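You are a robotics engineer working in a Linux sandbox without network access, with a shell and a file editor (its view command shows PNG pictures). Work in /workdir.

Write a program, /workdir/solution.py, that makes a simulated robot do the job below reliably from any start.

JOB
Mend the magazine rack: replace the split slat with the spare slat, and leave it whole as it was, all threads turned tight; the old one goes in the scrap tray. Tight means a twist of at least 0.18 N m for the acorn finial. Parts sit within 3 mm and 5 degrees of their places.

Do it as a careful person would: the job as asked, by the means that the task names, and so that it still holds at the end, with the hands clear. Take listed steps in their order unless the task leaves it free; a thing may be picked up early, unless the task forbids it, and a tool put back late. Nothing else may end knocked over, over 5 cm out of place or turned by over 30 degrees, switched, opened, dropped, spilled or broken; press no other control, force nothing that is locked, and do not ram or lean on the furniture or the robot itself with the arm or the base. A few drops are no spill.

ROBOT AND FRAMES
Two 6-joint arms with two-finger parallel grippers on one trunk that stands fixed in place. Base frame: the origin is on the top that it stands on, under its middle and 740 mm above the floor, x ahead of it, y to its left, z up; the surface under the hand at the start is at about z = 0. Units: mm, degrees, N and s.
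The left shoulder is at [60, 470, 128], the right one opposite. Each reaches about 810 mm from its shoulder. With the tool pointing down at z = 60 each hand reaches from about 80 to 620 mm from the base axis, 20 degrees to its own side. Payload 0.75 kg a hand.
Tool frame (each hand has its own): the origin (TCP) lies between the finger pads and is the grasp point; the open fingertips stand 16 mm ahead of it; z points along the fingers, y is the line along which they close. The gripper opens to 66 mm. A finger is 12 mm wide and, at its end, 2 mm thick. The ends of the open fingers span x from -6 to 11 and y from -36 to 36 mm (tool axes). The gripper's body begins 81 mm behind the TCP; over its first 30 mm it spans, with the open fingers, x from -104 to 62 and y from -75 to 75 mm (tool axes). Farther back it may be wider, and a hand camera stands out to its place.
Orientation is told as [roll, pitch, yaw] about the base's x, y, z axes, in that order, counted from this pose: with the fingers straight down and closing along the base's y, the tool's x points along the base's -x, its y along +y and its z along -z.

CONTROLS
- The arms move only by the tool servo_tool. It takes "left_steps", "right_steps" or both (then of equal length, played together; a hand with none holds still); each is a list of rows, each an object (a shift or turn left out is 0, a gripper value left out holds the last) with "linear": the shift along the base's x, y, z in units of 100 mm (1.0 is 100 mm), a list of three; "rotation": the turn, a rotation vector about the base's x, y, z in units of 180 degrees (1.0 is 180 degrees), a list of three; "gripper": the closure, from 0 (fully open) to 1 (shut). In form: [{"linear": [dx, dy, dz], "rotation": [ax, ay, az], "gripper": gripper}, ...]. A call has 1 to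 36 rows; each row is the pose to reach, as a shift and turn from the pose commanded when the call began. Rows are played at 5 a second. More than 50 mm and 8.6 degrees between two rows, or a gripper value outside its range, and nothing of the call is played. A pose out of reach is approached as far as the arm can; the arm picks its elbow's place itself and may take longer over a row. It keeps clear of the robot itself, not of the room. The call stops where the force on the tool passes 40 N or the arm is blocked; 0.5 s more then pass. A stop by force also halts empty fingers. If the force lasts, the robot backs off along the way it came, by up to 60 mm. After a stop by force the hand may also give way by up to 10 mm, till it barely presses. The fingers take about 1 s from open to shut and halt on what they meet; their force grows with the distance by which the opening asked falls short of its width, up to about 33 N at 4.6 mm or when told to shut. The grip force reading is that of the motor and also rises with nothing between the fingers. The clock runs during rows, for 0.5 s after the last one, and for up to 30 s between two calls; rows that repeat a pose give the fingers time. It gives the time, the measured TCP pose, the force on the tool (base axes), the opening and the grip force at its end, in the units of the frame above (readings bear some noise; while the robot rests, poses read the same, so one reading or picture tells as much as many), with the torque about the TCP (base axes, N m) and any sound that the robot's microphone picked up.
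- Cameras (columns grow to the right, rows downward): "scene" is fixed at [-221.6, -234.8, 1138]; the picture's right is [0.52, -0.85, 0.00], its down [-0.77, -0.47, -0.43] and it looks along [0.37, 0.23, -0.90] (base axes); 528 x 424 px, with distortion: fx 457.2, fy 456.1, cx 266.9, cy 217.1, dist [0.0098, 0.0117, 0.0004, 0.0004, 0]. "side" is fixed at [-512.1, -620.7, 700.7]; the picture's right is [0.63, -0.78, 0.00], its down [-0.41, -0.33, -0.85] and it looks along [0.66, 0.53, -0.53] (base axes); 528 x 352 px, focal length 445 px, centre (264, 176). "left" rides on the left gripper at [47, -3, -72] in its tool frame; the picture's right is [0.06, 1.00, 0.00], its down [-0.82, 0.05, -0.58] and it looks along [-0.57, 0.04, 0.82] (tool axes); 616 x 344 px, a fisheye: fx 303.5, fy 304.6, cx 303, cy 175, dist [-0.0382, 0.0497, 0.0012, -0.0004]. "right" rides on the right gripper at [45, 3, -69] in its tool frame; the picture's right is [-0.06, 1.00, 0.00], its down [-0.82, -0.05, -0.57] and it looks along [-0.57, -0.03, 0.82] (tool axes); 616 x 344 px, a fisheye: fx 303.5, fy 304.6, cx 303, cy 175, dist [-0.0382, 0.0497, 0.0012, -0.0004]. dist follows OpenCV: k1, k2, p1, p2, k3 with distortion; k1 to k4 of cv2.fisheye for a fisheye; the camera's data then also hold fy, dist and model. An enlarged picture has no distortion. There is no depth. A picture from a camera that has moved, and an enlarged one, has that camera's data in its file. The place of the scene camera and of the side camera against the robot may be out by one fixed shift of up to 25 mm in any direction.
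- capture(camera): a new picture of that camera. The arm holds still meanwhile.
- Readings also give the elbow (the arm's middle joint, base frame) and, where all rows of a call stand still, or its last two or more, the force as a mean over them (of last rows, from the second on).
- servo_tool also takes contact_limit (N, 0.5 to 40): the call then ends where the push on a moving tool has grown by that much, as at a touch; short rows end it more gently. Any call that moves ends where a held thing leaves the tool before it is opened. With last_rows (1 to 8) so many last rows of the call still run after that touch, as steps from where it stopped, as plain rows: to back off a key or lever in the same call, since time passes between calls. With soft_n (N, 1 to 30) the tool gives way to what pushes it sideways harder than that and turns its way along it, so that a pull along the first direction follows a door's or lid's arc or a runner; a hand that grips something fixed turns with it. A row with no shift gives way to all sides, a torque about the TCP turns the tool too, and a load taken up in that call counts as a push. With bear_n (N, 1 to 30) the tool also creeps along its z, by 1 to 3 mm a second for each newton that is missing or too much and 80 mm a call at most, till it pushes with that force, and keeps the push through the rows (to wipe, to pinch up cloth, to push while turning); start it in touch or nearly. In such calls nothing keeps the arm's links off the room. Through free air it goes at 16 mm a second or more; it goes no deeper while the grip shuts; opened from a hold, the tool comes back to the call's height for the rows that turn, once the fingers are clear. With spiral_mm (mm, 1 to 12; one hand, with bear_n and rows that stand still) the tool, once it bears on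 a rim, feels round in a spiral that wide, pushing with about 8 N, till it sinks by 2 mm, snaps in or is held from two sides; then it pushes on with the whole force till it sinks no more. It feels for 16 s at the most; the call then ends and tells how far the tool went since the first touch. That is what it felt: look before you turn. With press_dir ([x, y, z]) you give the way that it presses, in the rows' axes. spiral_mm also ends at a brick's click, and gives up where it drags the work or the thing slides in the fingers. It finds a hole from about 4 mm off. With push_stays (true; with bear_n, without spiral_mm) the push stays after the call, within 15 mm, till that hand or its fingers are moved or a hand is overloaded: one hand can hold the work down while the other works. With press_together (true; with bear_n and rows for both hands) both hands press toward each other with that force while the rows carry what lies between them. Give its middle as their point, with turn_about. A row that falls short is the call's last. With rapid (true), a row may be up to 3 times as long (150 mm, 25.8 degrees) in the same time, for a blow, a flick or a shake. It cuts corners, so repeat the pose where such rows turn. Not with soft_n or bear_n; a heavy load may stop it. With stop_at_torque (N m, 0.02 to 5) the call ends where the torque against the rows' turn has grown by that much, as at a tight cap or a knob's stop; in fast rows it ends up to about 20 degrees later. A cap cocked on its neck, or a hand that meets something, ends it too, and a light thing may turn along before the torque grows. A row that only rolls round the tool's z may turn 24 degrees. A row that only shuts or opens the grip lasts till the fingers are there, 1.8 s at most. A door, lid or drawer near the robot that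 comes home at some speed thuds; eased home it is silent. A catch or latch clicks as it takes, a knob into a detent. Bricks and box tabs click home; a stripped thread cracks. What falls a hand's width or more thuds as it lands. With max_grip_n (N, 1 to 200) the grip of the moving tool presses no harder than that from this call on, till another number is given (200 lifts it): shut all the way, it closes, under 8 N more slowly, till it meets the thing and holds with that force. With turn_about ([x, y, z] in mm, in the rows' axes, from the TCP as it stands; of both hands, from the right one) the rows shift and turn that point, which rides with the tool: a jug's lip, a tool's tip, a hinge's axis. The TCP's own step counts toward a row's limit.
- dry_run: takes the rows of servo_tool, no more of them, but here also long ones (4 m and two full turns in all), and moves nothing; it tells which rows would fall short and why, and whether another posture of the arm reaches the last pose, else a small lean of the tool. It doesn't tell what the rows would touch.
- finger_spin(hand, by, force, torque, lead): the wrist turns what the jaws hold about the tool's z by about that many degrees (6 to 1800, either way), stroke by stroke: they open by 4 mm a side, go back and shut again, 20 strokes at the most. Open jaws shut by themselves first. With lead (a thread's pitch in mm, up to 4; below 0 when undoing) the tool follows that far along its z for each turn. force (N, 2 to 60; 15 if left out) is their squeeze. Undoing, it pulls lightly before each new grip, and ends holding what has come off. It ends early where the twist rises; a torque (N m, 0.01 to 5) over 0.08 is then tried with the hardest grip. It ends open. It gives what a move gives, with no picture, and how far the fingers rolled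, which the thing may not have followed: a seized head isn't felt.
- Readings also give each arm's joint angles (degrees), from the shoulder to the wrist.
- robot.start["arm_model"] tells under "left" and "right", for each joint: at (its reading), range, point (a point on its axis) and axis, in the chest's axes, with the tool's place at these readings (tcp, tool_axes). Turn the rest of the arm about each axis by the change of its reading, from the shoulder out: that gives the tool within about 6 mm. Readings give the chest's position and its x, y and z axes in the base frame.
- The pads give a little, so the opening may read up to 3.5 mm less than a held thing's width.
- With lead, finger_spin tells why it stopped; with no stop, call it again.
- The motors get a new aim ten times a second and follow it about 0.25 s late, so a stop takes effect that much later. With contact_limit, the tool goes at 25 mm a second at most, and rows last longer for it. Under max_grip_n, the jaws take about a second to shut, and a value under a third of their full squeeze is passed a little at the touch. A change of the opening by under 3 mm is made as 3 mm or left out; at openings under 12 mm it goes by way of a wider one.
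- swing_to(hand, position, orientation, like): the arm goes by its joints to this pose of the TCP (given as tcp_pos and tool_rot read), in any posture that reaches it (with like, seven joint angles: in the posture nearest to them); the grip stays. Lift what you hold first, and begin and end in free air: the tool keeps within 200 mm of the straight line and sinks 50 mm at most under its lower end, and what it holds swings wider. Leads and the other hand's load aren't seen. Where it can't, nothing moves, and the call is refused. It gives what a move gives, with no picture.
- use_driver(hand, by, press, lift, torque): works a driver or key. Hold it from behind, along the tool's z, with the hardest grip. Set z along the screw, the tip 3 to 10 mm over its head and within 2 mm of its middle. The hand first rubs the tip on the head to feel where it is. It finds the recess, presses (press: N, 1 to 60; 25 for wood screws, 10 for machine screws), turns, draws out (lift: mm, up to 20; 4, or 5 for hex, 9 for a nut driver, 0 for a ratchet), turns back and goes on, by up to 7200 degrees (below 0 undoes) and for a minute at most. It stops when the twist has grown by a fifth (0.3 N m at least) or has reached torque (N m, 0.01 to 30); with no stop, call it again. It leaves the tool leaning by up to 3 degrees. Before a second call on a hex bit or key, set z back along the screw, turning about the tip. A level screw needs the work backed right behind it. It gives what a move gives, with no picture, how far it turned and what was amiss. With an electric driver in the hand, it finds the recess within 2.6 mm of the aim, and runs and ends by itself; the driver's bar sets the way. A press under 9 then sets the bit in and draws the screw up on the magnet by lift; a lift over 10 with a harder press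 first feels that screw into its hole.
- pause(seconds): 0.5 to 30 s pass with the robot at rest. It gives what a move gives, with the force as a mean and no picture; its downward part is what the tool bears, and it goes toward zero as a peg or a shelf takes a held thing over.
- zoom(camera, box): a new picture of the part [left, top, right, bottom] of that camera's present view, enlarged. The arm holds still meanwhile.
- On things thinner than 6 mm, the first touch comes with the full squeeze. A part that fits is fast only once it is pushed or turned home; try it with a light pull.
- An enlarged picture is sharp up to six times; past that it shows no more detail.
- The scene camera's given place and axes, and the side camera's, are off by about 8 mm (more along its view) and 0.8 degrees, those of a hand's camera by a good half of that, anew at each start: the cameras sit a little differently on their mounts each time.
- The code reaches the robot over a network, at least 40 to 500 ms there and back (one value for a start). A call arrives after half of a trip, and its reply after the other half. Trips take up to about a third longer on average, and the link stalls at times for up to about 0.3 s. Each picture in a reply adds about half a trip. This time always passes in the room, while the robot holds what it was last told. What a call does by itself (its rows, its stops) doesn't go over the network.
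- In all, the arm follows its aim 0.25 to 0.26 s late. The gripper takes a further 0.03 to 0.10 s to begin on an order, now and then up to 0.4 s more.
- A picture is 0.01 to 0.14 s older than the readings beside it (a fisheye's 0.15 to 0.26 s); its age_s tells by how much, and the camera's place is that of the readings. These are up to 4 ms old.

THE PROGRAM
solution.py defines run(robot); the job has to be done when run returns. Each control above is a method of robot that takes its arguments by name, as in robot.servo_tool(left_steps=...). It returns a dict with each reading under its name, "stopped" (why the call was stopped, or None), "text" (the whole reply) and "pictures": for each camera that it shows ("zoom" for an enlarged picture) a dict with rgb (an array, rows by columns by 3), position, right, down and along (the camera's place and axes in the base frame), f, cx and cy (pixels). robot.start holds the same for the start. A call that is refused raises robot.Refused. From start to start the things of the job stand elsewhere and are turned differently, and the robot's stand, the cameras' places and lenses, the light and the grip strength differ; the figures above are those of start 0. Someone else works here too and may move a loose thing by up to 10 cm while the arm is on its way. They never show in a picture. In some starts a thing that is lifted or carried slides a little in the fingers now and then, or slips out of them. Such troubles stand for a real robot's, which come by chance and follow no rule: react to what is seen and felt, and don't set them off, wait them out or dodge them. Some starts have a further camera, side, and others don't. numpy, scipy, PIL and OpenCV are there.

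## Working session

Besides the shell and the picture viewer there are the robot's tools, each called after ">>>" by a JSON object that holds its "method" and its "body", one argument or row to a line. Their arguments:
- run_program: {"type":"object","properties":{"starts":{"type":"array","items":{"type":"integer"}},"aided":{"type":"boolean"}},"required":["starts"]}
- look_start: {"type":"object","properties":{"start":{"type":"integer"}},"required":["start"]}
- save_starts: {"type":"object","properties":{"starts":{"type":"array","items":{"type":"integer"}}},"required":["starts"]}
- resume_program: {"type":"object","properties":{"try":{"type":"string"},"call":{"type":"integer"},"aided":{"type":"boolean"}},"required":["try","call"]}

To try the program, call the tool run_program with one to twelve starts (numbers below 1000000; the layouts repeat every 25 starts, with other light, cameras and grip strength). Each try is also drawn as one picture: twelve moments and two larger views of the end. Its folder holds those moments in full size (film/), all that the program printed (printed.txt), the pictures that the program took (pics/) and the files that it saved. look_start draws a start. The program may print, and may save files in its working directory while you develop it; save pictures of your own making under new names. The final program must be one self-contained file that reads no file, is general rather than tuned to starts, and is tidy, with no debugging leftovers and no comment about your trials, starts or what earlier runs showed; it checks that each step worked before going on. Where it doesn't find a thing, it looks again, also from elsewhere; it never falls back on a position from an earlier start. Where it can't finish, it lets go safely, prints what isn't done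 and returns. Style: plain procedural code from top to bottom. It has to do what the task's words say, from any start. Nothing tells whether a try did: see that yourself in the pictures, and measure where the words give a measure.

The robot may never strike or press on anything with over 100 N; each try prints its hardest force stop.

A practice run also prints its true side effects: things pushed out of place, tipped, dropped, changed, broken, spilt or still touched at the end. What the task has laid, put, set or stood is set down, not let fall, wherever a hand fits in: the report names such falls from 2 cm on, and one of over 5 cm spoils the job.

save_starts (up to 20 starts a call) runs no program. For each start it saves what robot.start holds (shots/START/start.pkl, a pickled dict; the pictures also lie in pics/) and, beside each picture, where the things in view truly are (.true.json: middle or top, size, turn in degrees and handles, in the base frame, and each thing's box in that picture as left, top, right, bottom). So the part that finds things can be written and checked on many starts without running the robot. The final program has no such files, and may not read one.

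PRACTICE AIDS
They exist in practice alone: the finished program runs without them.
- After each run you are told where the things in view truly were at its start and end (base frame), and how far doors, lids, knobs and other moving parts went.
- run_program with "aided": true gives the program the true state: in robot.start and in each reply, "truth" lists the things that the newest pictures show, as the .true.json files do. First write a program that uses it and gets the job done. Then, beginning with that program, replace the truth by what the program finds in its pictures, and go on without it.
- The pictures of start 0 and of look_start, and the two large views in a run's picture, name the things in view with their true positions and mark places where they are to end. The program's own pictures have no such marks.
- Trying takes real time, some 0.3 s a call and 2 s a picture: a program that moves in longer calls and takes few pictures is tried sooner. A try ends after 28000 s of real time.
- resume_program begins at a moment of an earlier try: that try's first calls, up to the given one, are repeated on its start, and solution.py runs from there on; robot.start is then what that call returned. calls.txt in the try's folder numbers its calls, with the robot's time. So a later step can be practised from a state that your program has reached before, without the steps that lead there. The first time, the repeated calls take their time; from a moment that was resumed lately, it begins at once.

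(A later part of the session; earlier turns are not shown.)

```bash
cd /workdir && cat > st2.py <<'E'
import re,glob,sys,collections,numpy as np
D=collections.defaultdict(list)
for f in sorted(sum([glob.glob('runs/%s_start*/log.txt'%r) for r in sys.argv[1:]],[])):
    step='';holder=None
    for l in open(f):
        m=re.match(r'=== STEP (\d+)',l)
        if m: step=int(m[1])
        m=re.match(r'mv \d+ (\w) .* o ([\d.]+)',l)
        if m and (9<float(m[2])<13 or 24<float(m[2])<33): holder=m[1]
        elif m and m[1]==holder: holder=None
        m=re.match(r'  see (\d+) (\w+) camera f(\d+) (.*) share ([\d.]+) n (\d+) step \[(.*?)\] sur ([\d.]+)',l)
        if m and holder and step>=10 and m[4].split()[-1] in('slat','rail','finial','rack'):
            D[(m[4].split()[-1],'holder' if m[2][0]==holder else 'viewer','zoom' if m[3]!='303' and int(m[3])>330 else 'wide')].append((float(m[5]),int(m[6]),f.split('/')[1],m[1],np.abs(np.array(m[7].split(),float))))
for k in sorted(D):
    v=[x for x in D[k] if x[2] not in('028_start10','028_start16')]
    s=np.array([x[0] for x in v]); st=np.array([x[4] for x in v])
    print(k,len(v),'share pct',np.percentile(s,[0,1,5,25,50,90]).round(2),'step99',np.percentile(st,99,axis=0).round(1),'max',st.max(0).round(1),[(x[2][4:],x[3]) for x in sorted(v,key=lambda x:x[0])[:2]])
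E
python3 st2.py 025 028
```

```text
('finial', 'holder', 'wide') 160 share pct [0.3  0.33 0.4  0.53 0.59 0.84] step99 [0.1 0.7 0.5 0.4 0.2 0. ] max [0.1 0.8 0.6 0.5 0.2 0. ] [('start6', '374'), ('start6', '380')]
('finial', 'viewer', 'wide') 160 share pct [0.11 0.14 0.16 0.23 0.29 0.39] step99 [0.2 1.4 1.4 0.5 0.1 0. ] max [0.2 1.6 1.5 0.6 0.2 0. ] [('start7', '355'), ('start9', '374')]
('finial', 'viewer', 'zoom') 160 share pct [0.18 0.22 0.29 0.39 0.47 0.56] step99 [0.8 1.4 1.3 1.  0.6 0. ] max [0.9 1.5 2.1 1.2 0.8 0. ] [('start11', '430'), ('start14', '374')]
('rack', 'holder', 'wide') 644 share pct [0.16 0.44 0.47 0.54 0.59 0.65] step99 [3.4 1.8 0.9 0.2 0.2 1.2] max [5.9 2.7 1.2 0.2 0.3 2.3] [('start1', '355'), ('start4', '367')]
('rack', 'holder', 'zoom') 323 share pct [0.19 0.33 0.44 0.57 0.65 0.84] step99 [0.9 1.1 0.6 0.1 0.1 0.2] max [1.  1.3 0.9 0.2 0.1 0.3] [('start4', '134'), ('start8', '118')]
('rack', 'viewer', 'wide') 629 share pct [0.25 0.31 0.47 0.5  0.53 0.57] step99 [1.6 2.3 0.5 0.1 0.1 0.5] max [3.1 3.  0.8 0.1 0.1 1. ] [('start7', '373'), ('start1', '399')]
('rack', 'viewer', 'zoom') 536 share pct [0.28 0.38 0.42 0.47 0.51 0.56] step99 [1.2 1.  1.  0.2 0.1 0.2] max [1.4 1.2 1.2 0.2 0.1 0.2] [('start12', '366'), ('start15', '440')]
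('rail', 'holder', 'wide') 94 share pct [0.38 0.38 0.4  0.45 0.52 0.71] step99 [0.4 2.9 1.6 1.1 0.3 0.4] max [0.4 2.9 1.6 2.2 0.4 0.4] [('start6', '315'), ('start19', '281')]
('rail', 'holder', 'zoom') 59 share pct [0.32 0.33 0.34 0.38 0.4  0.44] step99 [0.5 0.8 1.1 0.9 0.8 0.2] max [0.6 0.9 1.2 0.9 0.8 0.2] [('start19', '267'), ('start15', '367')]
('rail', 'viewer', 'wide') 77 share pct [0.55 0.55 0.56 0.61 0.65 0.7 ] step99 [0.4 6.2 2.2 2.  0.2 0.2] max [0.5 7.4 2.2 2.1 0.2 0.2] [('start5', '278'), ('start6', '297')]
('rail', 'viewer', 'zoom') 59 share pct [0.47 0.48 0.51 0.57 0.61 0.64] step99 [1.1 3.  1.6 0.2 0.7 0.2] max [1.3 3.2 1.8 0.2 0.7 0.3] [('start11', '318'), ('start13', '287')]
('slat', 'holder', 'wide') 420 share pct [0.19 0.42 0.48 0.59 0.66 0.78] step99 [0.3 5.5 2.3 1.4 1.2 0.4] max [ 0.6  9.8 11.7  9.5  1.7  0.9] [('start11', '109'), ('start12', '104')]
('slat', 'holder', 'zoom') 264 share pct [0.37 0.4  0.46 0.55 0.62 0.71] step99 [0.3 4.7 1.7 1.  1.8 0.2] max [0.4 7.2 3.1 1.7 2.  0.2] [('start3', '207'), ('start1', '294')]
('slat', 'viewer', 'wide') 392 share pct [0.   0.09 0.25 0.43 0.49 0.58] step99 [0.3 6.8 6.5 3.1 0.6 0.3] max [ 0.8 10.2  8.4  3.8  1.3  1. ] [('start5', '158'), ('start4', '137')]
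('slat', 'viewer', 'zoom') 317 share pct [0.04 0.15 0.2  0.36 0.43 0.53] step99 [1.2 9.1 7.2 3.3 1.1 0.6] max [ 1.5 15.2  7.8  7.2  1.5  1.4] [('start4', '139'), ('start8', '111')]
```

```bash
cd /workdir && ls && wc -l src/* && cat src/a_geom.py src/e_motion.py
```

```text
__pycache__
ba.py
build.py
cal.pkl
dev.py
dev_solution.py
devrun.py
e1.py
e2.py
e3.py
e4.py
e5.py
ed.py
final_v1.py
lay.py
lib0.py
lint.py
mont.py
pics
runs
shots
solution.py
src
src_v1
src_v2
src_v3
src_v4
src_v5
st.py
st2.py
start0
summ.py
t1.py
t10.py
t11.py
t12.py
t13.py
t14.py
t15.py
t16.py
t17.py
t18.py
t19.py
t2.py
t20.py
t21.py
t22.py
t23.py
t24.py
t25.py
t26.py
t3.py
t4.py
t5.py
t6.py
t7.py
t8.py
t9.py
tr.py
v
    8 src/_head.txt
  124 src/a_geom.py
  194 src/b_fit.py
  101 src/c_things.py
  250 src/d_world.py
  198 src/e_motion.py
  149 src/f_find.py
  142 src/g_room.py
  506 src/h_skills.py
  159 src/i_job.py
 1831 total
import cv2
import numpy as np
from scipy.ndimage import gaussian_filter1d
from scipy.spatial import ConvexHull
from scipy.spatial.transform import Rotation

# ---------------------------------------------------------------- poses (4 x 4, mm and degrees)

X, Y, Z = np.eye(3)
FINGERS_DOWN = np.diag([-1.0, 1.0, -1.0])
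FINGERS_DOWN_4 = np.diag([-1.0, 1.0, -1.0, 1])


def turn(vector):
    return cv2.Rodrigues(np.radians(np.asarray(vector, float)))[0]


def turn_of(matrix):
    return Rotation.from_matrix(matrix[:3, :3]).as_rotvec(degrees=True)


def pose(place=(0, 0, 0), axes=None):
    result = np.eye(4)
    result[:3, 3] = place
    if axes is not None:
        result[:3, :3] = axes
    return result


def shift(x=0.0, y=0.0, z=0.0):
    return pose((x, y, z))


def spin(vector, about=(0, 0, 0)):
    axes = turn(vector)
    return pose(about - axes @ np.asarray(about, float), axes)


def inverse(frame):
    return pose(-frame[:3, :3].T @ frame[:3, 3], frame[:3, :3].T)


def carry(frame, points):
    return np.asarray(points, float) @ frame[:3, :3].T + frame[:3, 3]


def nudged(frame, step):
    """The frame shifted by step[:3] and turned by step[3:], in its own axes."""
    return frame @ pose(step[:3], turn(step[3:]))


def offset(frame, other):
    """The step that nudges frame into other."""
    between = inverse(frame) @ other
    return np.r_[between[:3, 3], turn_of(between)]


def heading(frame):
    return np.degrees(np.arctan2(frame[1, 0], frame[0, 0]))


def upright(x, y, z, yaw):
    return pose((x, y, z), turn(Z * yaw))


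def unit(vectors):
    return vectors / np.maximum(np.linalg.norm(vectors, axis=-1, keepdims=True), 1e-9)


def wrapped(angle, period=360.0):
    return (angle + period / 2) % period - period / 2


# ---------------------------------------------------------------- cameras

def stated_pose(picture):
    axes = np.column_stack([picture["right"], picture["down"], picture["along"]])
    return pose(picture["position"], Rotation.from_matrix(axes).as_matrix())


def project(picture, points):
    """Pixels of points that are given in the camera's axes."""
    x, y, z = np.moveaxis(np.asarray(points, float), -1, 0)
    k = picture.get("dist", np.zeros(5))
    if picture.get("model") == "fisheye":
        radius = np.maximum(np.hypot(x, y), 1e-9)
        a = np.minimum(np.arctan2(radius, z), 1.6)
        scale = a * (1 + k[0] * a ** 2 + k[1] * a ** 4 + k[2] * a ** 6 + k[3] * a ** 8) / radius
        u, v = x * scale, y * scale
    else:
        x, y = np.clip(np.array([x, y]) / np.maximum(z, 1e-3), -3, 3)
        r2 = x * x + y * y
        scale = 1 + k[0] * r2 + k[1] * r2 ** 2
        u = x * scale + 2 * k[2] * x * y + k[3] * (r2 + 2 * x * x)
        v = y * scale + k[2] * (r2 + 2 * y * y) + 2 * k[3] * x * y
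    f = picture["f"]
    return np.stack([f * u + picture["cx"] - 0.5, picture.get("fy", f) * v + picture["cy"] - 0.5], -1)


def inside(picture, pixels, margin=0):
    rows, columns = picture["rgb"].shape[:2]
    return np.all((pixels >= margin) & (pixels <= np.array([columns, rows]) - 1 - margin), axis=-1)


def sample(image, pixels):
    flat = np.asarray(pixels, np.float32).reshape(-1, 2)
    grid = np.resize(flat, (len(flat) // 512 + 1, 512, 2))
    values = cv2.remap(image, grid, None, cv2.INTER_LINEAR, borderMode=cv2.BORDER_REPLICATE)
    return values.reshape((-1,) + image.shape[2:])[:len(flat)].reshape(pixels.shape[:-1] + image.shape[2:])


# From the logarithms of red, green and blue to brightness, redness and yellowness.
SHADES = np.array([[0.3, 1, 0], [0.5, -1, 1], [0.2, 0, -1]], np.float32)


def colours(picture):
    if "colours" not in picture:
        picture["colours"] = picture["rgb"].astype(np.float32)
    return picture["colours"]


def shades(picture):
    """Brightness, redness and yellowness, on a scale that the light's strength does not change."""
    return np.log(colours(picture) + 14) @ SHADES


# ---------------------------------------------------------------- moving
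# A joint comes to rest behind its command, by an amount that depends on the way it last went. The rows
# are led by that lag (first row: going down, second row: going up), which is learnt as the arm moves.

USUAL_LAG = np.array([[0.05, 1.8, 0.6, 0.25, 0.3, 0.3], [-0.05, 0.0, 0.0, -0.25, -0.35, -0.3]])
LOWEST_ANGLES = np.array([-76.5, -100, 16, -170, -100, -172])
HIGHEST_ANGLES = np.array([76.5, 68, 175, 170, 124, 172])
FULL_OPENING, HAND_LENGTH, CARRY_HEIGHT = 66.0, 200.0, 290.0


def tool_pose(place, yaw, lean=0.0):
    """Fingers down, the hand's camera looking toward yaw; lean tips the fingers that way."""
    return pose(place, turn(Z * yaw) @ turn(-Y * lean) @ FINGERS_DOWN)


def angles_at(world, hand, tool, start=None):
    """What the joints read when the tool truly is at this pose, or None."""
    frames = world["frames"]
    ideal = inverse(base_error(world, hand, frames)) @ tool @ inverse(frames[hand + " tool"] @ frames[hand + " play"])
    if start is None:
        waist, _, twist = wrist_places(world, hand, ideal)
        start = np.array([-SIDE[hand] * waist, 0, 90, 0, 90, SIDE[hand] * twist])
    angles = angles_for(world, hand, ideal, start + frames[hand + " joints"])
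    return None if angles is None else angles - frames[hand + " joints"]


def wrist_places(world, hand, tools):
    """Bearing and distance of the wrist from the shoulder, and the hand's turn against the arm."""
    shoulder = np.add(world["chest"], world["models"][hand]["point"][1])
    wrist = tools[..., :3, 3] - HAND_LENGTH * tools[..., :3, 2] - shoulder
    bearing = np.degrees(np.arctan2(wrist[..., 1], wrist[..., 0]))
    yaw = np.degrees(np.arctan2(-tools[..., 0, 1], tools[..., 1, 1]))
    return bearing, np.linalg.norm(wrist, axis=-1), wrapped(yaw - bearing)


def leeway(world, hand, tools):
    """About how far the poses lie within the arm's reach, in mm."""
    bearing, distance, twist = wrist_places(world, hand, tools)
    return np.min([np.radians(75 - np.abs(bearing)) * distance, 596 - distance, distance - 170, 4 * (160 - np.abs(twist))], 0)


def within_reach(world, hand, tool):
    """The nearest pose at the same height that the arm reaches well."""
    for _ in range(100):
        bearing, distance, _ = wrist_places(world, hand, tool)
        if abs(bearing) < 75 and distance < 597:
            break
        tool = shift(*(2 * X if abs(bearing) >= 75 else -2 * turn(Z * bearing) @ X)) @ tool
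    return tool


def between(first, last, share):
    swing = turn_of(last[:3, :3] @ first[:3, :3].T)
    return pose(first[:3, 3] + share * (last[:3, 3] - first[:3, 3]), turn(share * swing) @ first[:3, :3])


def strides(first, last, step, swing):
    miss = offset(first, last)
    return int(np.ceil(max(np.linalg.norm(miss[:3]) / step, np.linalg.norm(miss[3:]) / swing, 1)))


def play(world, hand, commands, **options):
    """Plays commanded poses as rows. Gives why the arm stopped early, or None."""
    poses = [world["command"][hand]]
    for command in commands:
        first, count = poses[-1], strides(poses[-1], command, 48, 8.3)
        poses += [between(first, command, (k + 1) / count) for k in range(count)]
    for begin in range(0, len(poses) - 1, 36):
        first, batch = poses[begin], poses[begin + 1:begin + 37]
        rows = [{"linear": list((row[:3, 3] - first[:3, 3]) / 100),
                 "rotation": list(turn_of(row[:3, :3] @ first[:3, :3].T) / 180)} for row in batch]
        reply = take_reading(world, world["robot"].servo_tool(**{hand + "_steps": rows}, **options))
        world["command"][hand] = batch[-1]
        adrift = np.linalg.norm(read_pose(reply, hand)[:3, 3] - batch[-1][:3, 3]) > 35
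        if reply["stopped"] or adrift or "bear_n" in options or "soft_n" in options:
            lose_command(world, hand)
        if reply["stopped"] or adrift:
            return reply["stopped"] or "fell short"
    return None


def lose_command(world, hand):
    world["command"][hand] = arm_chain(world, hand, world["angles"][hand] - world["lag"][hand].mean(0))[0]
    world["sure"][hand] = False


def regain_command(world, hand):
    """Makes the commanded pose known again, by commanding it outright."""
    command = world["command"][hand]
    orientation = Rotation.from_matrix(command[:3, :3] @ FINGERS_DOWN).as_euler("xyz", degrees=True)
    try:
        take_reading(world, world["robot"].swing_to(hand=hand, position=list(command[:3, 3]), orientation=list(orientation),
                                                    like=world["reading"][hand + "_joint angles"]))
        world["sure"][hand] = True
    except world["robot"].Refused:
        pass


def holds(world, hand, name):
    return abs(world["reading"][hand + "_opening"] - WIDTH[kind(name)]) < 2.5


def move(world, hand, *stops, step=30.0, swing=6.0, hold=0, free=True, **options):
    """Takes the tool along straight lines through true poses. Gives why it stopped early, or None."""
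    lags = world["lag"][hand].copy()
    angles = begun = world["angles"][hand]
    commanded = angles_for(world, hand, world["command"][hand], angles)
    lag = lags.mean(0) if commanded is None else angles - commanded
    if free and np.linalg.norm(located(world, hand)[:3, 3] - stops[-1][:3, 3]) < 12:
        lags = np.array([np.clip(lag, lags[0], lags[0] + 1), np.clip(lag, lags[1] - 1, lags[1])])
    lag = np.clip(lag, lags[1], lags[0])
    lowest, highest = np.minimum(LOWEST_ANGLES, begun - 1), np.maximum(HIGHEST_ANGLES, begun + 1)
    first, commands = located(world, hand), []
    for stop in stops:
        count = strides(first, stop, step, swing)
        for k in range(count):
            ahead = angles_at(world, hand, between(first, stop, (k + 1) / count), angles)
            if ahead is None or np.any(ahead < lowest) or np.any(ahead > highest):
                return "out of reach"
            change, angles = ahead - angles, ahead
            lag = lag + np.clip(np.abs(change) / 0.12, 0, 1) * (np.where(change > 0, lags[1], lags[0]) - lag)
            commands.append(arm_chain(world, hand, angles - lag)[0])
        first = stop
    stopped = play(world, hand, commands + commands[-1:] * hold, **options)
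    if free and world["sure"][hand] and not stopped:
        went = (np.abs(change) > 0.12) & (np.abs(world["angles"][hand] - begun) > 0.3)
        way = ((change > 0).astype(int), np.arange(6))
        world["lag"][hand][way] += 0.3 * went * np.clip(world["angles"][hand] - angles + lag - world["lag"][hand][way], -1, 1)
        world["lag"][hand] = np.sort(world["lag"][hand], 0)[::-1].copy()
    MOVED(world, hand, stops[-1], stopped, change, angles, lag)
    name = held_by(world, hand)
    if name and stopped:
        take_reading(world, world["robot"].pause(seconds=1))
    if name and not holds(world, hand, name):
        lose_track(world, name)
        raise RuntimeError(f"the {name} slipped out of the fingers")
    return stopped


def reach(world, hand, *stops, within=1.5, tries=3, **options):
    """Moves through free air and corrects until the tool is within so many mm of the last pose."""
    stopped = move(world, hand, *stops, hold=1, **options)
    for _ in range(tries):
        miss = offset(stops[-1], located(world, hand))
        if stopped or np.linalg.norm(np.r_[miss[:3] / within, miss[3:] / (0.5 + within / 3)]) < 1:
            break
        if not world["sure"][hand]:
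            regain_command(world, hand)
        stopped = move(world, hand, stops[-1], hold=1)
    if stopped:
        raise RuntimeError(f"the {hand} arm could not move on: {stopped}")


def raised(frame, height):
    return shift(z=height) @ frame


def at_height(frame, z):
    return raised(frame, z - frame[2, 3])


def travel(world, hand, goal, height=CARRY_HEIGHT, **options):
    """Up to a safe height, across the way that the joints turn, and down to the goal."""
    first = located(world, hand)
    ends = [within_reach(world, hand, at_height(end, max(end[2, 3], height))) for end in (first, goal)]
    begin, end = angles_at(world, hand, ends[0], world["angles"][hand]), angles_at(world, hand, ends[1])
    if begin is None or end is None:
        raise RuntimeError(f"the {hand} arm does not reach that far")
    shares = np.linspace(0, 1, int(np.abs(end - begin).max() / 15) + 2)
    stops = [at_height(tool_at(world, hand, begin + share * (end - begin)), np.interp(share, (0, 1), [end[2, 3] for end in ends]))
             for share in shares]
    reach(world, hand, *stops, goal, **options)


def set_grip(world, hand, opening, **options):
    """Brings the fingers to an opening in mm (0 shuts them on what is there). Gives the opening reached."""
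    rows = [{"gripper": float(np.clip(1 - opening / FULL_OPENING, 0, 1))}] * 2
    return take_reading(world, world["robot"].servo_tool(**{hand + "_steps": rows}, **options))[hand + "_opening"]


def roll(world, hand, degrees, step=20.0, **options):
    """Turns the wrist alone, anticlockwise as seen from behind the hand."""
    first = world["command"][hand]
    count = int(np.ceil(abs(degrees) / step))
    rows = [{"rotation": list(-first[:3, 2] * wrapped(degrees * (k + 1) / count) / 180)} for k in range(count)]
    reply = take_reading(world, world["robot"].servo_tool(**{hand + "_steps": rows}, **options))
    world["command"][hand] = first @ spin(-Z * degrees)
    if reply["stopped"]:
        lose_command(world, hand)
    return reply["stopped"]


def wrist_angle(world, hand):
    """How far the wrist is turned anticlockwise from the middle of its range."""
    tool, rates = arm_chain(world, hand, world["angles"][hand])
    return -world["angles"][hand][5] * np.sign(rates[3:, 5] @ tool[:3, 2])
```

```bash
cd /workdir && cat src/g_room.py src/f_find.py
```

```text
# ---------------------------------------------------------------- where there is room

FIXTURES = [lathed([(45, 0), (45, 400)], ROBOT, 8)] + [
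    part for side in (-1, 1) for part in placed(
        [lathed([(105, 0), (105, 25)], ROBOT, 12), lathed([(100, 0), (100, 180), (85, 260)], ROBOT, 16)], shift(60, side * 470))]
WORK_AREA = np.array([[20.0, -480.0], [500.0, 460.0]])
RACK_FOOT = edge_points([block((-14, DEPTH + 14), (-150, 150), (0, 30), WALNUT)], 10)
LEAN, GRIP_SPARE = 15.0, 24.0


def obstacles(world, *without):
    return FIXTURES + [placed([BULK[kind(name)]], located(world, name))[0] for name in world["shapes"]
                       if name not in without and world["parent"][name] is None]


def room(solids, frames, points):
    """How far the points, carried by each of the frames, stay from all of the solids."""
    points = (np.einsum("...ij,nj->...ni", frames[..., :3, :3], points) + frames[..., None, :3, 3]).astype(np.float32)
    return np.min([(points @ planes[:, :3].T + planes[:, 3]).max(-1).min(-1)
                   for planes in (part["planes"].astype(np.float32) for part in solids)], 0)


def hand_points(opening):
    fingers = finger_solids(opening)[:6]
    return np.vstack([edge_points(HAND_BODY, 25), np.unique(edge_points(fingers, 30).round(), axis=0)])


def grip_on(name, hand, along=12.0):
    """The tool's pose in the frame of a part; on a bar the wrist leans toward the hand's own side."""
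    if kind(name) == "finial":
        return tool_pose(Z * GRIP_HEIGHT["finial"], 90)
    return tool_pose((0, SIDE[hand] * along, GRIP_HEIGHT[kind(name)]), -90 * SIDE[hand], LEAN)


def ease(world, hand, name, tools, solids):
    """The least of the hand's room and the arm's leeway, at these poses and on the way down to them."""
    above = tools.copy()
    above[..., 2, 3] = CARRY_HEIGHT
    return np.min([room(solids, tools, hand_points(WIDTH[kind(name)] + GRIP_SPARE)),
                   10 + leeway(world, hand, tools), 10 + leeway(world, hand, above)], 0)


def choose_grip(world, name, hands):
    """How to take a part from the bench: the hand, the part's frame turned by its symmetry, and the place along it."""
    yaws = range(0, 360, 30) if kind(name) == "finial" else (0, 180)
    alongs = (12,) if kind(name) == "finial" else (12, 0, -12, 22, -22, 45, -45, 70, -70, 95, -95)
    choices = []
    for hand in hands:
        options = [(located(world, name) @ spin(Z * yaw), along, yaw) for along in alongs for yaw in yaws]
        tools = np.array([frame @ grip_on(name, hand, along) for frame, along, _ in options])
        eases, twists = ease(world, hand, name, tools, obstacles(world, name)), wrist_places(world, hand, tools)[2]
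        for (frame, along, yaw), room_left, twist in zip(options, eases, twists):
            cost = 0.02 * abs(along - 12) + 11 * (abs(along) > 25) + 2 * (yaw and kind(name) in BARS) + 0.002 * abs(twist)
            if room_left > 0:
                choices.append((min(room_left, 18) - cost + 0.01 * SIDE[hand] * frame[1, 3], hand, frame, along))
    if not choices:
        raise RuntimeError(f"there is no room to take the {name}")
    return max(choices, key=lambda choice: choice[0])[1:]


def parking_place(world, hand, name, keep_free=()):
    """A free place on the bench where the hand can set its part down and take it again."""
    solids = obstacles(world) + list(keep_free)
    grid = bench_grid(*WORK_AREA, 12.0).reshape(-1, 3) + Z * STANDS_AT[kind(name)]
    frames = np.array([upright(*point, yaw) for yaw in range(0, 360, 90) for point in grid])
    grips = (inverse(world["frames"][name]), grip_on(name, hand))
    frames = frames[np.min([leeway(world, hand, frames @ grip) for grip in grips], 0) > 10]
    points = edge_points([BULK[kind(name)]], 25)
    corners = np.einsum("fij,nj->fni", frames[:, :2, :3], points) + frames[:, None, :2, 3]
    frames = frames[np.all((corners > WORK_AREA[0] - 15) & (corners < WORK_AREA[1]), axis=(1, 2))]
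    gaps = room(solids, frames, points)
    frames, gaps = frames[gaps > 20], gaps[gaps > 20]
    if len(frames) == 0:
        raise RuntimeError(f"there is no room to set the {name} down")
    scores = np.min([np.minimum(gaps, 42) - 18] + [ease(world, hand, name, frames @ grip, solids) for grip in grips], 0)
    tools = frames @ grips[0]
    scores -= 0.01 * np.linalg.norm(tools[:, :3, 3] - (380, SIDE[hand] * 320, 0), axis=1)
    scores -= 0.03 * np.abs(wrapped(np.degrees(np.arctan2(frames[:, 1, 0], frames[:, 0, 0]))))
    return frames[scores.argmax()]


def tray_place(world, hand, name):
    options = [(x, yaw) for x in (0, 6, -6, 12, -12) for yaw in (0, 180)]
    frames = np.array([located(world, "tray") @ upright(x, 0, TRAY_FLOOR + STANDS_AT["slat"], yaw) for x, yaw in options])
    scores = np.minimum(ease(world, hand, name, frames @ inverse(world["frames"][name]), obstacles(world, "tray")), 12)
    return frames[np.argmax(scores - [0.3 * abs(x) for x, _ in options])]


def viewpoint(hand):
    """From where, in the rack's frame, this hand watches the other one's work."""
    return tool_pose((60, SIDE[hand] * 215, 250), -108 * SIDE[hand], 25)


def rack_grip(hand):
    return tool_pose((DEPTH, SIDE[hand] * 12, RAIL_TOP - 3), -90 * SIDE[hand], LEAN)


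def working_leeway(world, racks):
    """How well both arms reach the side of the rack that comes apart."""
    return np.min([leeway(world, hand, racks @ tool) for hand in HANDS for tool in (
        slat_seat(0) @ grip_on("slat", hand, 0), shift(z=CARRY_HEIGHT) @ grip_on("slat", hand), viewpoint(hand),
        tool_pose((0, SIDE[hand] * POST_Y, CARRY_HEIGHT), 0))], 0)


def crowding(gaps):
    return 40 * np.exp(-np.maximum(gaps, -30) / 8)


def working_places(world, *without):
    """The best places for the rack to be worked on, each with its merit."""
    grid = bench_grid((170, -100), (231, 101), 4.0).reshape(-1, 3)
    racks = np.array([upright(*point, yaw) for point in grid for yaw in range(-20, 21, 4)])
    reach_left = working_leeway(world, racks)
    racks, reach_left = racks[reach_left > 2], reach_left[reach_left > 2]
    merits = 0.6 * np.minimum(reach_left, 20) - 0.3 * np.degrees(np.abs(racks[:, 1, 0]))
    merits -= crowding(room(obstacles(world, "rack", *without), racks, RACK_FOOT))
    return [(racks[k], merits[k]) for k in np.argsort(-merits)[:40]]


def home_places(world):
    """Where the rack stood, and places close by in case something is in the way there now."""
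    return [(located(world, "home") @ shift(x, y), -np.hypot(x, y) - 40 * (x != 0 or y != 0))
            for x in range(-30, 31, 15) for y in range(-30, 31, 15)]


def plan_slide(world, goals, *without):
    """The best way to slide the rack to one of the goals: the room that it leaves, the hand, and its stops."""
    first, solids = located(world, "rack"), obstacles(world, "rack", *without)
    plans = []
    for goal, merit in goals:
        for corner in (between(first, goal, 0.5), upright(first[0, 3], goal[1, 3], 0, heading(goal)),
                       upright(goal[0, 3], first[1, 3], 0, heading(first))):
            way = np.array([between(*leg, share) for leg in ((first, corner), (corner, goal)) for share in (0.3, 0.6, 1)])
            length = np.linalg.norm(np.diff([first[:3, 3], corner[:3, 3], goal[:3, 3]], axis=0), axis=1).sum()
            gaps = room(solids, way, RACK_FOOT)
            for hand in HANDS:
                reach_left = leeway(world, hand, np.array([first, corner, goal]) @ rack_grip(hand)).min()
                worth = merit - crowding(gaps).mean() - 0.02 * length + 0.3 * min(reach_left, 15) - 100 * (reach_left < 0)
                plans.append((worth, gaps.min(), hand, [corner, goal]))
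    return max(plans, key=lambda plan: plan[0])[1:]


# ---------------------------------------------------------------- finding things

BENCH = np.array([[-40.0, -560.0], [600.0, 560.0]])
# For each stuff, the least and the most brightness, redness and yellowness against the lit bench.
COLOUR_RANGES = {WALNUT: [(-2.0, 0.14, 0.08), (-0.15, 0.48, 0.8)], ASH: [(-0.75, -0.02, 0.11), (0.6, 0.24, 0.8)],
                 RED: [(-2.0, 0.45, -0.3), (0.6, 2.0, 0.4)], PAPER: [(0.08, -0.2, -0.3), (1.0, 0.05, -0.03)]}
# How much of its outline has to show, and how strongly its colour, before a thing counts as found.
LEAST_SHARE = {"slat": 0.35, "rail": 0.35, "finial": 0.2, "tray": 0.42, "rack": 0.38, "leaflet": 0.5}
LEAST_CONTRAST = {"slat": 0.6, "rail": 0.6, "finial": 0.5, "tray": 0.6, "rack": 0.2, "leaflet": 0.2}
CELL = 4.0


def bench_grid(low, high, spacing):
    xs, ys = (np.arange(first, last, spacing) for first, last in zip(low, high))
    return np.stack([*np.meshgrid(xs, ys, indexing="ij"), np.zeros((len(xs), len(ys)))], -1)


def look_up(world, picture, image, points):
    """What image (one value a pixel of the newest picture) holds at these points; not a number outside it."""
    points = carry(inverse(located(world, "picture")), points)
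    pixels = project(picture, points)
    return np.where(inside(picture, pixels) & (points[..., 2] > 0), sample(image, pixels), np.nan)


def against_bench(world, picture):
    smooth = cv2.GaussianBlur(shades(picture), (0, 0), 0.7)
    points = bench_grid((0, -450), (500, 450), 10).reshape(-1, 3)
    bench = np.column_stack([look_up(world, picture, smooth[..., k].copy(), points) for k in range(3)])
    bench = bench[np.isfinite(bench[:, 0])]
    bench = bench if len(bench) > 100 else smooth.reshape(-1, 3)
    return smooth - np.median(bench[bench[:, 0] >= np.median(bench[:, 0])], 0)


def likeness(world, picture, name):
    """How much each pixel looks like the stuff of name; not a number where another thing or a finger shows."""
    stuff = PATCHES[kind(name)][0]
    low, high = np.array(COLOUR_RANGES[stuff])
    relative = against_bench(world, picture)
    if stuff == ASH:  # Pale wood loses its colour in strong light.
        relative += np.clip(relative[..., :1], 0, 0.5) * (0, 0.15, 0.3)
    image = np.clip(np.minimum(relative - low, high - relative) / (0.25, 0.1, 0.1) + 0.5, 0, 1).prod(-1).astype(np.float32)
    covers = [(other, BULK[kind(other)]) for other in world["shapes"] if other != name]
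    for other, part in covers + [(hand, part) for hand in HANDS for part in shape_of(world, hand)[:6]]:
        points = carry(inverse(located(world, "picture")) @ located(world, other), edge_points([part], 8))
        points = points[points[:, 2] > 0.3 * np.linalg.norm(points, axis=1)]
        if len(points) > 2:
            cv2.fillConvexPoly(image, cv2.convexHull(project(picture, points).astype(np.int32)), np.nan)
    return image


def probes(name):
    """Points just inside the patches of name and around them, with weights that measure the contrast."""
    points, weights = [], []
    for frame, width, length in PATCHES[kind(name)][1]:
        for gap, weight in ((0, 1.0), (22, -0.8)):
            corners = np.array([(1, 1, 0), (1, -1, 0), (-1, -1, 0), (-1, 1, 0)]) * [width + gap, length + gap, 0]
            ring = np.vstack([np.linspace(first, last, int(np.linalg.norm(last - first) / 25) + 2, endpoint=False)
                              for first, last in zip(corners, np.roll(corners, 1, 0))])
            points.append(carry(frame, ring))
            weights.append(np.full(len(ring), weight / len(ring)))
    return np.vstack(points), np.concatenate(weights) / (len(weights) / 2)


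def likely_places(world, picture, image, name):
    """The places on the bench where name stands out most in its likeness, best first."""
    yaws = {"finial": [0], "rack": range(-45, 46, 3), "leaflet": range(-60, 61, 2)}.get(kind(name), range(-90, 90, 2))
    points, weights = probes(name)
    border = int(np.linalg.norm(points[:, :2], axis=1).max() / CELL) + 2
    grid = bench_grid(BENCH[0] - border * CELL, BENCH[1] + border * CELL, CELL)
    heights = np.round((points[:, 2] + STANDS_AT[kind(name)]) / 4) * 4
    layers = {z: np.nan_to_num(look_up(world, picture, image, grid + Z * z)) for z in set(heights)}
    rows, columns = np.array(grid.shape[:2]) - 2 * border
    scores = np.zeros((len(yaws), rows, columns), np.float32)
    for score, yaw in zip(scores, yaws):
        cells = np.round(points @ turn(Z * yaw).T / CELL).astype(int) + border
        for (row, column, _), z, weight in zip(cells, heights, weights):
            score += np.float32(weight) * layers[z][row:row + rows, column:column + columns]
    best, places = scores.max(0), []
    while best.max() > 0.2 and len(places) < 4:
        row, column = np.unravel_index(best.argmax(), best.shape)
        x, y, _ = grid[border + row, border + column]
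        places.append(upright(x, y, 0, yaws[scores[:, row, column].argmax()]))
        cv2.circle(best, (int(column), int(row)), 10, 0, -1)
    return places


def contrast(world, picture, image, name):
    """How much more name looks like its stuff than its surroundings do; less if too little of it shows."""
    points, weights = probes(name)
    values = look_up(world, picture, image, carry(located(world, name), points))
    shown = weights[np.isfinite(values) & (weights > 0)].sum()
    return np.nan_to_num(values) @ weights / max(shown, 0.75)


def slid_along(world, picture, name):
    """How far a bar lies along its own length from where it is thought to be, judged by where its sides show."""
    if kind(name) not in BARS:
        return 0.0
    width, _, height = SHAPES[kind(name)][0]["ends"].max((0, 1))
    frame = relation(world, "picture", name)[0]
    endless = block((-width, width), (-300, 300), (-height, height), PATCHES[kind(name)][0], 0.6)
    edges = outline(picture, placed([endless], frame), in_the_way(world, name), 2.0)
    rim = edges["before"] != edges["behind"]
    if rim.sum() < 20:
        return 0.0
    match = support(np.zeros(len(rim)), *edge_evidence(picture, edges, 4)[2:], 1.5)[0][rim]
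    ys, slides = carry(inverse(frame), edges["points"][rim])[:, 1], np.arange(-140, 141, 2.0)
    length = BULK[kind(name)]["ends"][..., 1].max()
    scores = (np.abs(ys - slides[:, None]) < length) @ (match - 0.3) - 0.04 * np.abs(slides)
    return slides[scores.argmax()]


def spot(world, picture, name):
    """Searches the whole newest picture for name, which stands somewhere on the bench."""
    world["shapes"].pop(name, None)
    shape = rack_solids(world["fitted"]) if name == "rack" else SHAPES[kind(name)]
    image, least = likeness(world, picture, name), max(LEAST_SHARE[kind(name)], 0.35)
    for place in likely_places(world, picture, image, name):
        if name in world["frames"] and kind(name) in BARS and place[:3, 1] @ located(world, name)[:3, 1] < 0:
            place = place @ spin(Z * 180)
        for _ in range(2):
            trial = dict(world, frames=dict(world["frames"]), parent=dict(world["parent"]), cover=world["cover"].copy())
            stand(trial, name, place, 25 if name == "rack" else 12, 2.5)
            share = sight(trial, picture, name, shape, least=least - 0.1, spacing=4.0)
            slide = slid_along(trial, picture, name)
            place = located(trial, name) @ shift(y=slide)
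            log('   place', name, place[:2, 3], heading(place), slide, contrast(trial, picture, image, name))
            if not share or abs(slide) < 8:
                break
        if share >= least and abs(slide) < 12 and contrast(trial, picture, image, name) > LEAST_CONTRAST[kind(name)]:
            world.update(trial)
            world["shapes"][name] = shape
            return True
    return False


def still_there(world, picture, name):
    """Whether the newest picture shows name about where it was; its place is then improved."""
    share = sight(world, picture, name, least=0.35)
    log('   there', name, slid_along(world, picture, name))
    return share > 0 and abs(slid_along(world, picture, name)) < 24


def stand(world, name, place, slip, twist):
    """Notes that name stands on the bench, about at this place."""
    place = upright(*place[:2, 3], STANDS_AT[kind(name)], heading(place))
    define(world, name, place, (slip, slip, 0.2, 0.1, 0.1, 0 if kind(name) == "finial" else twist))
```

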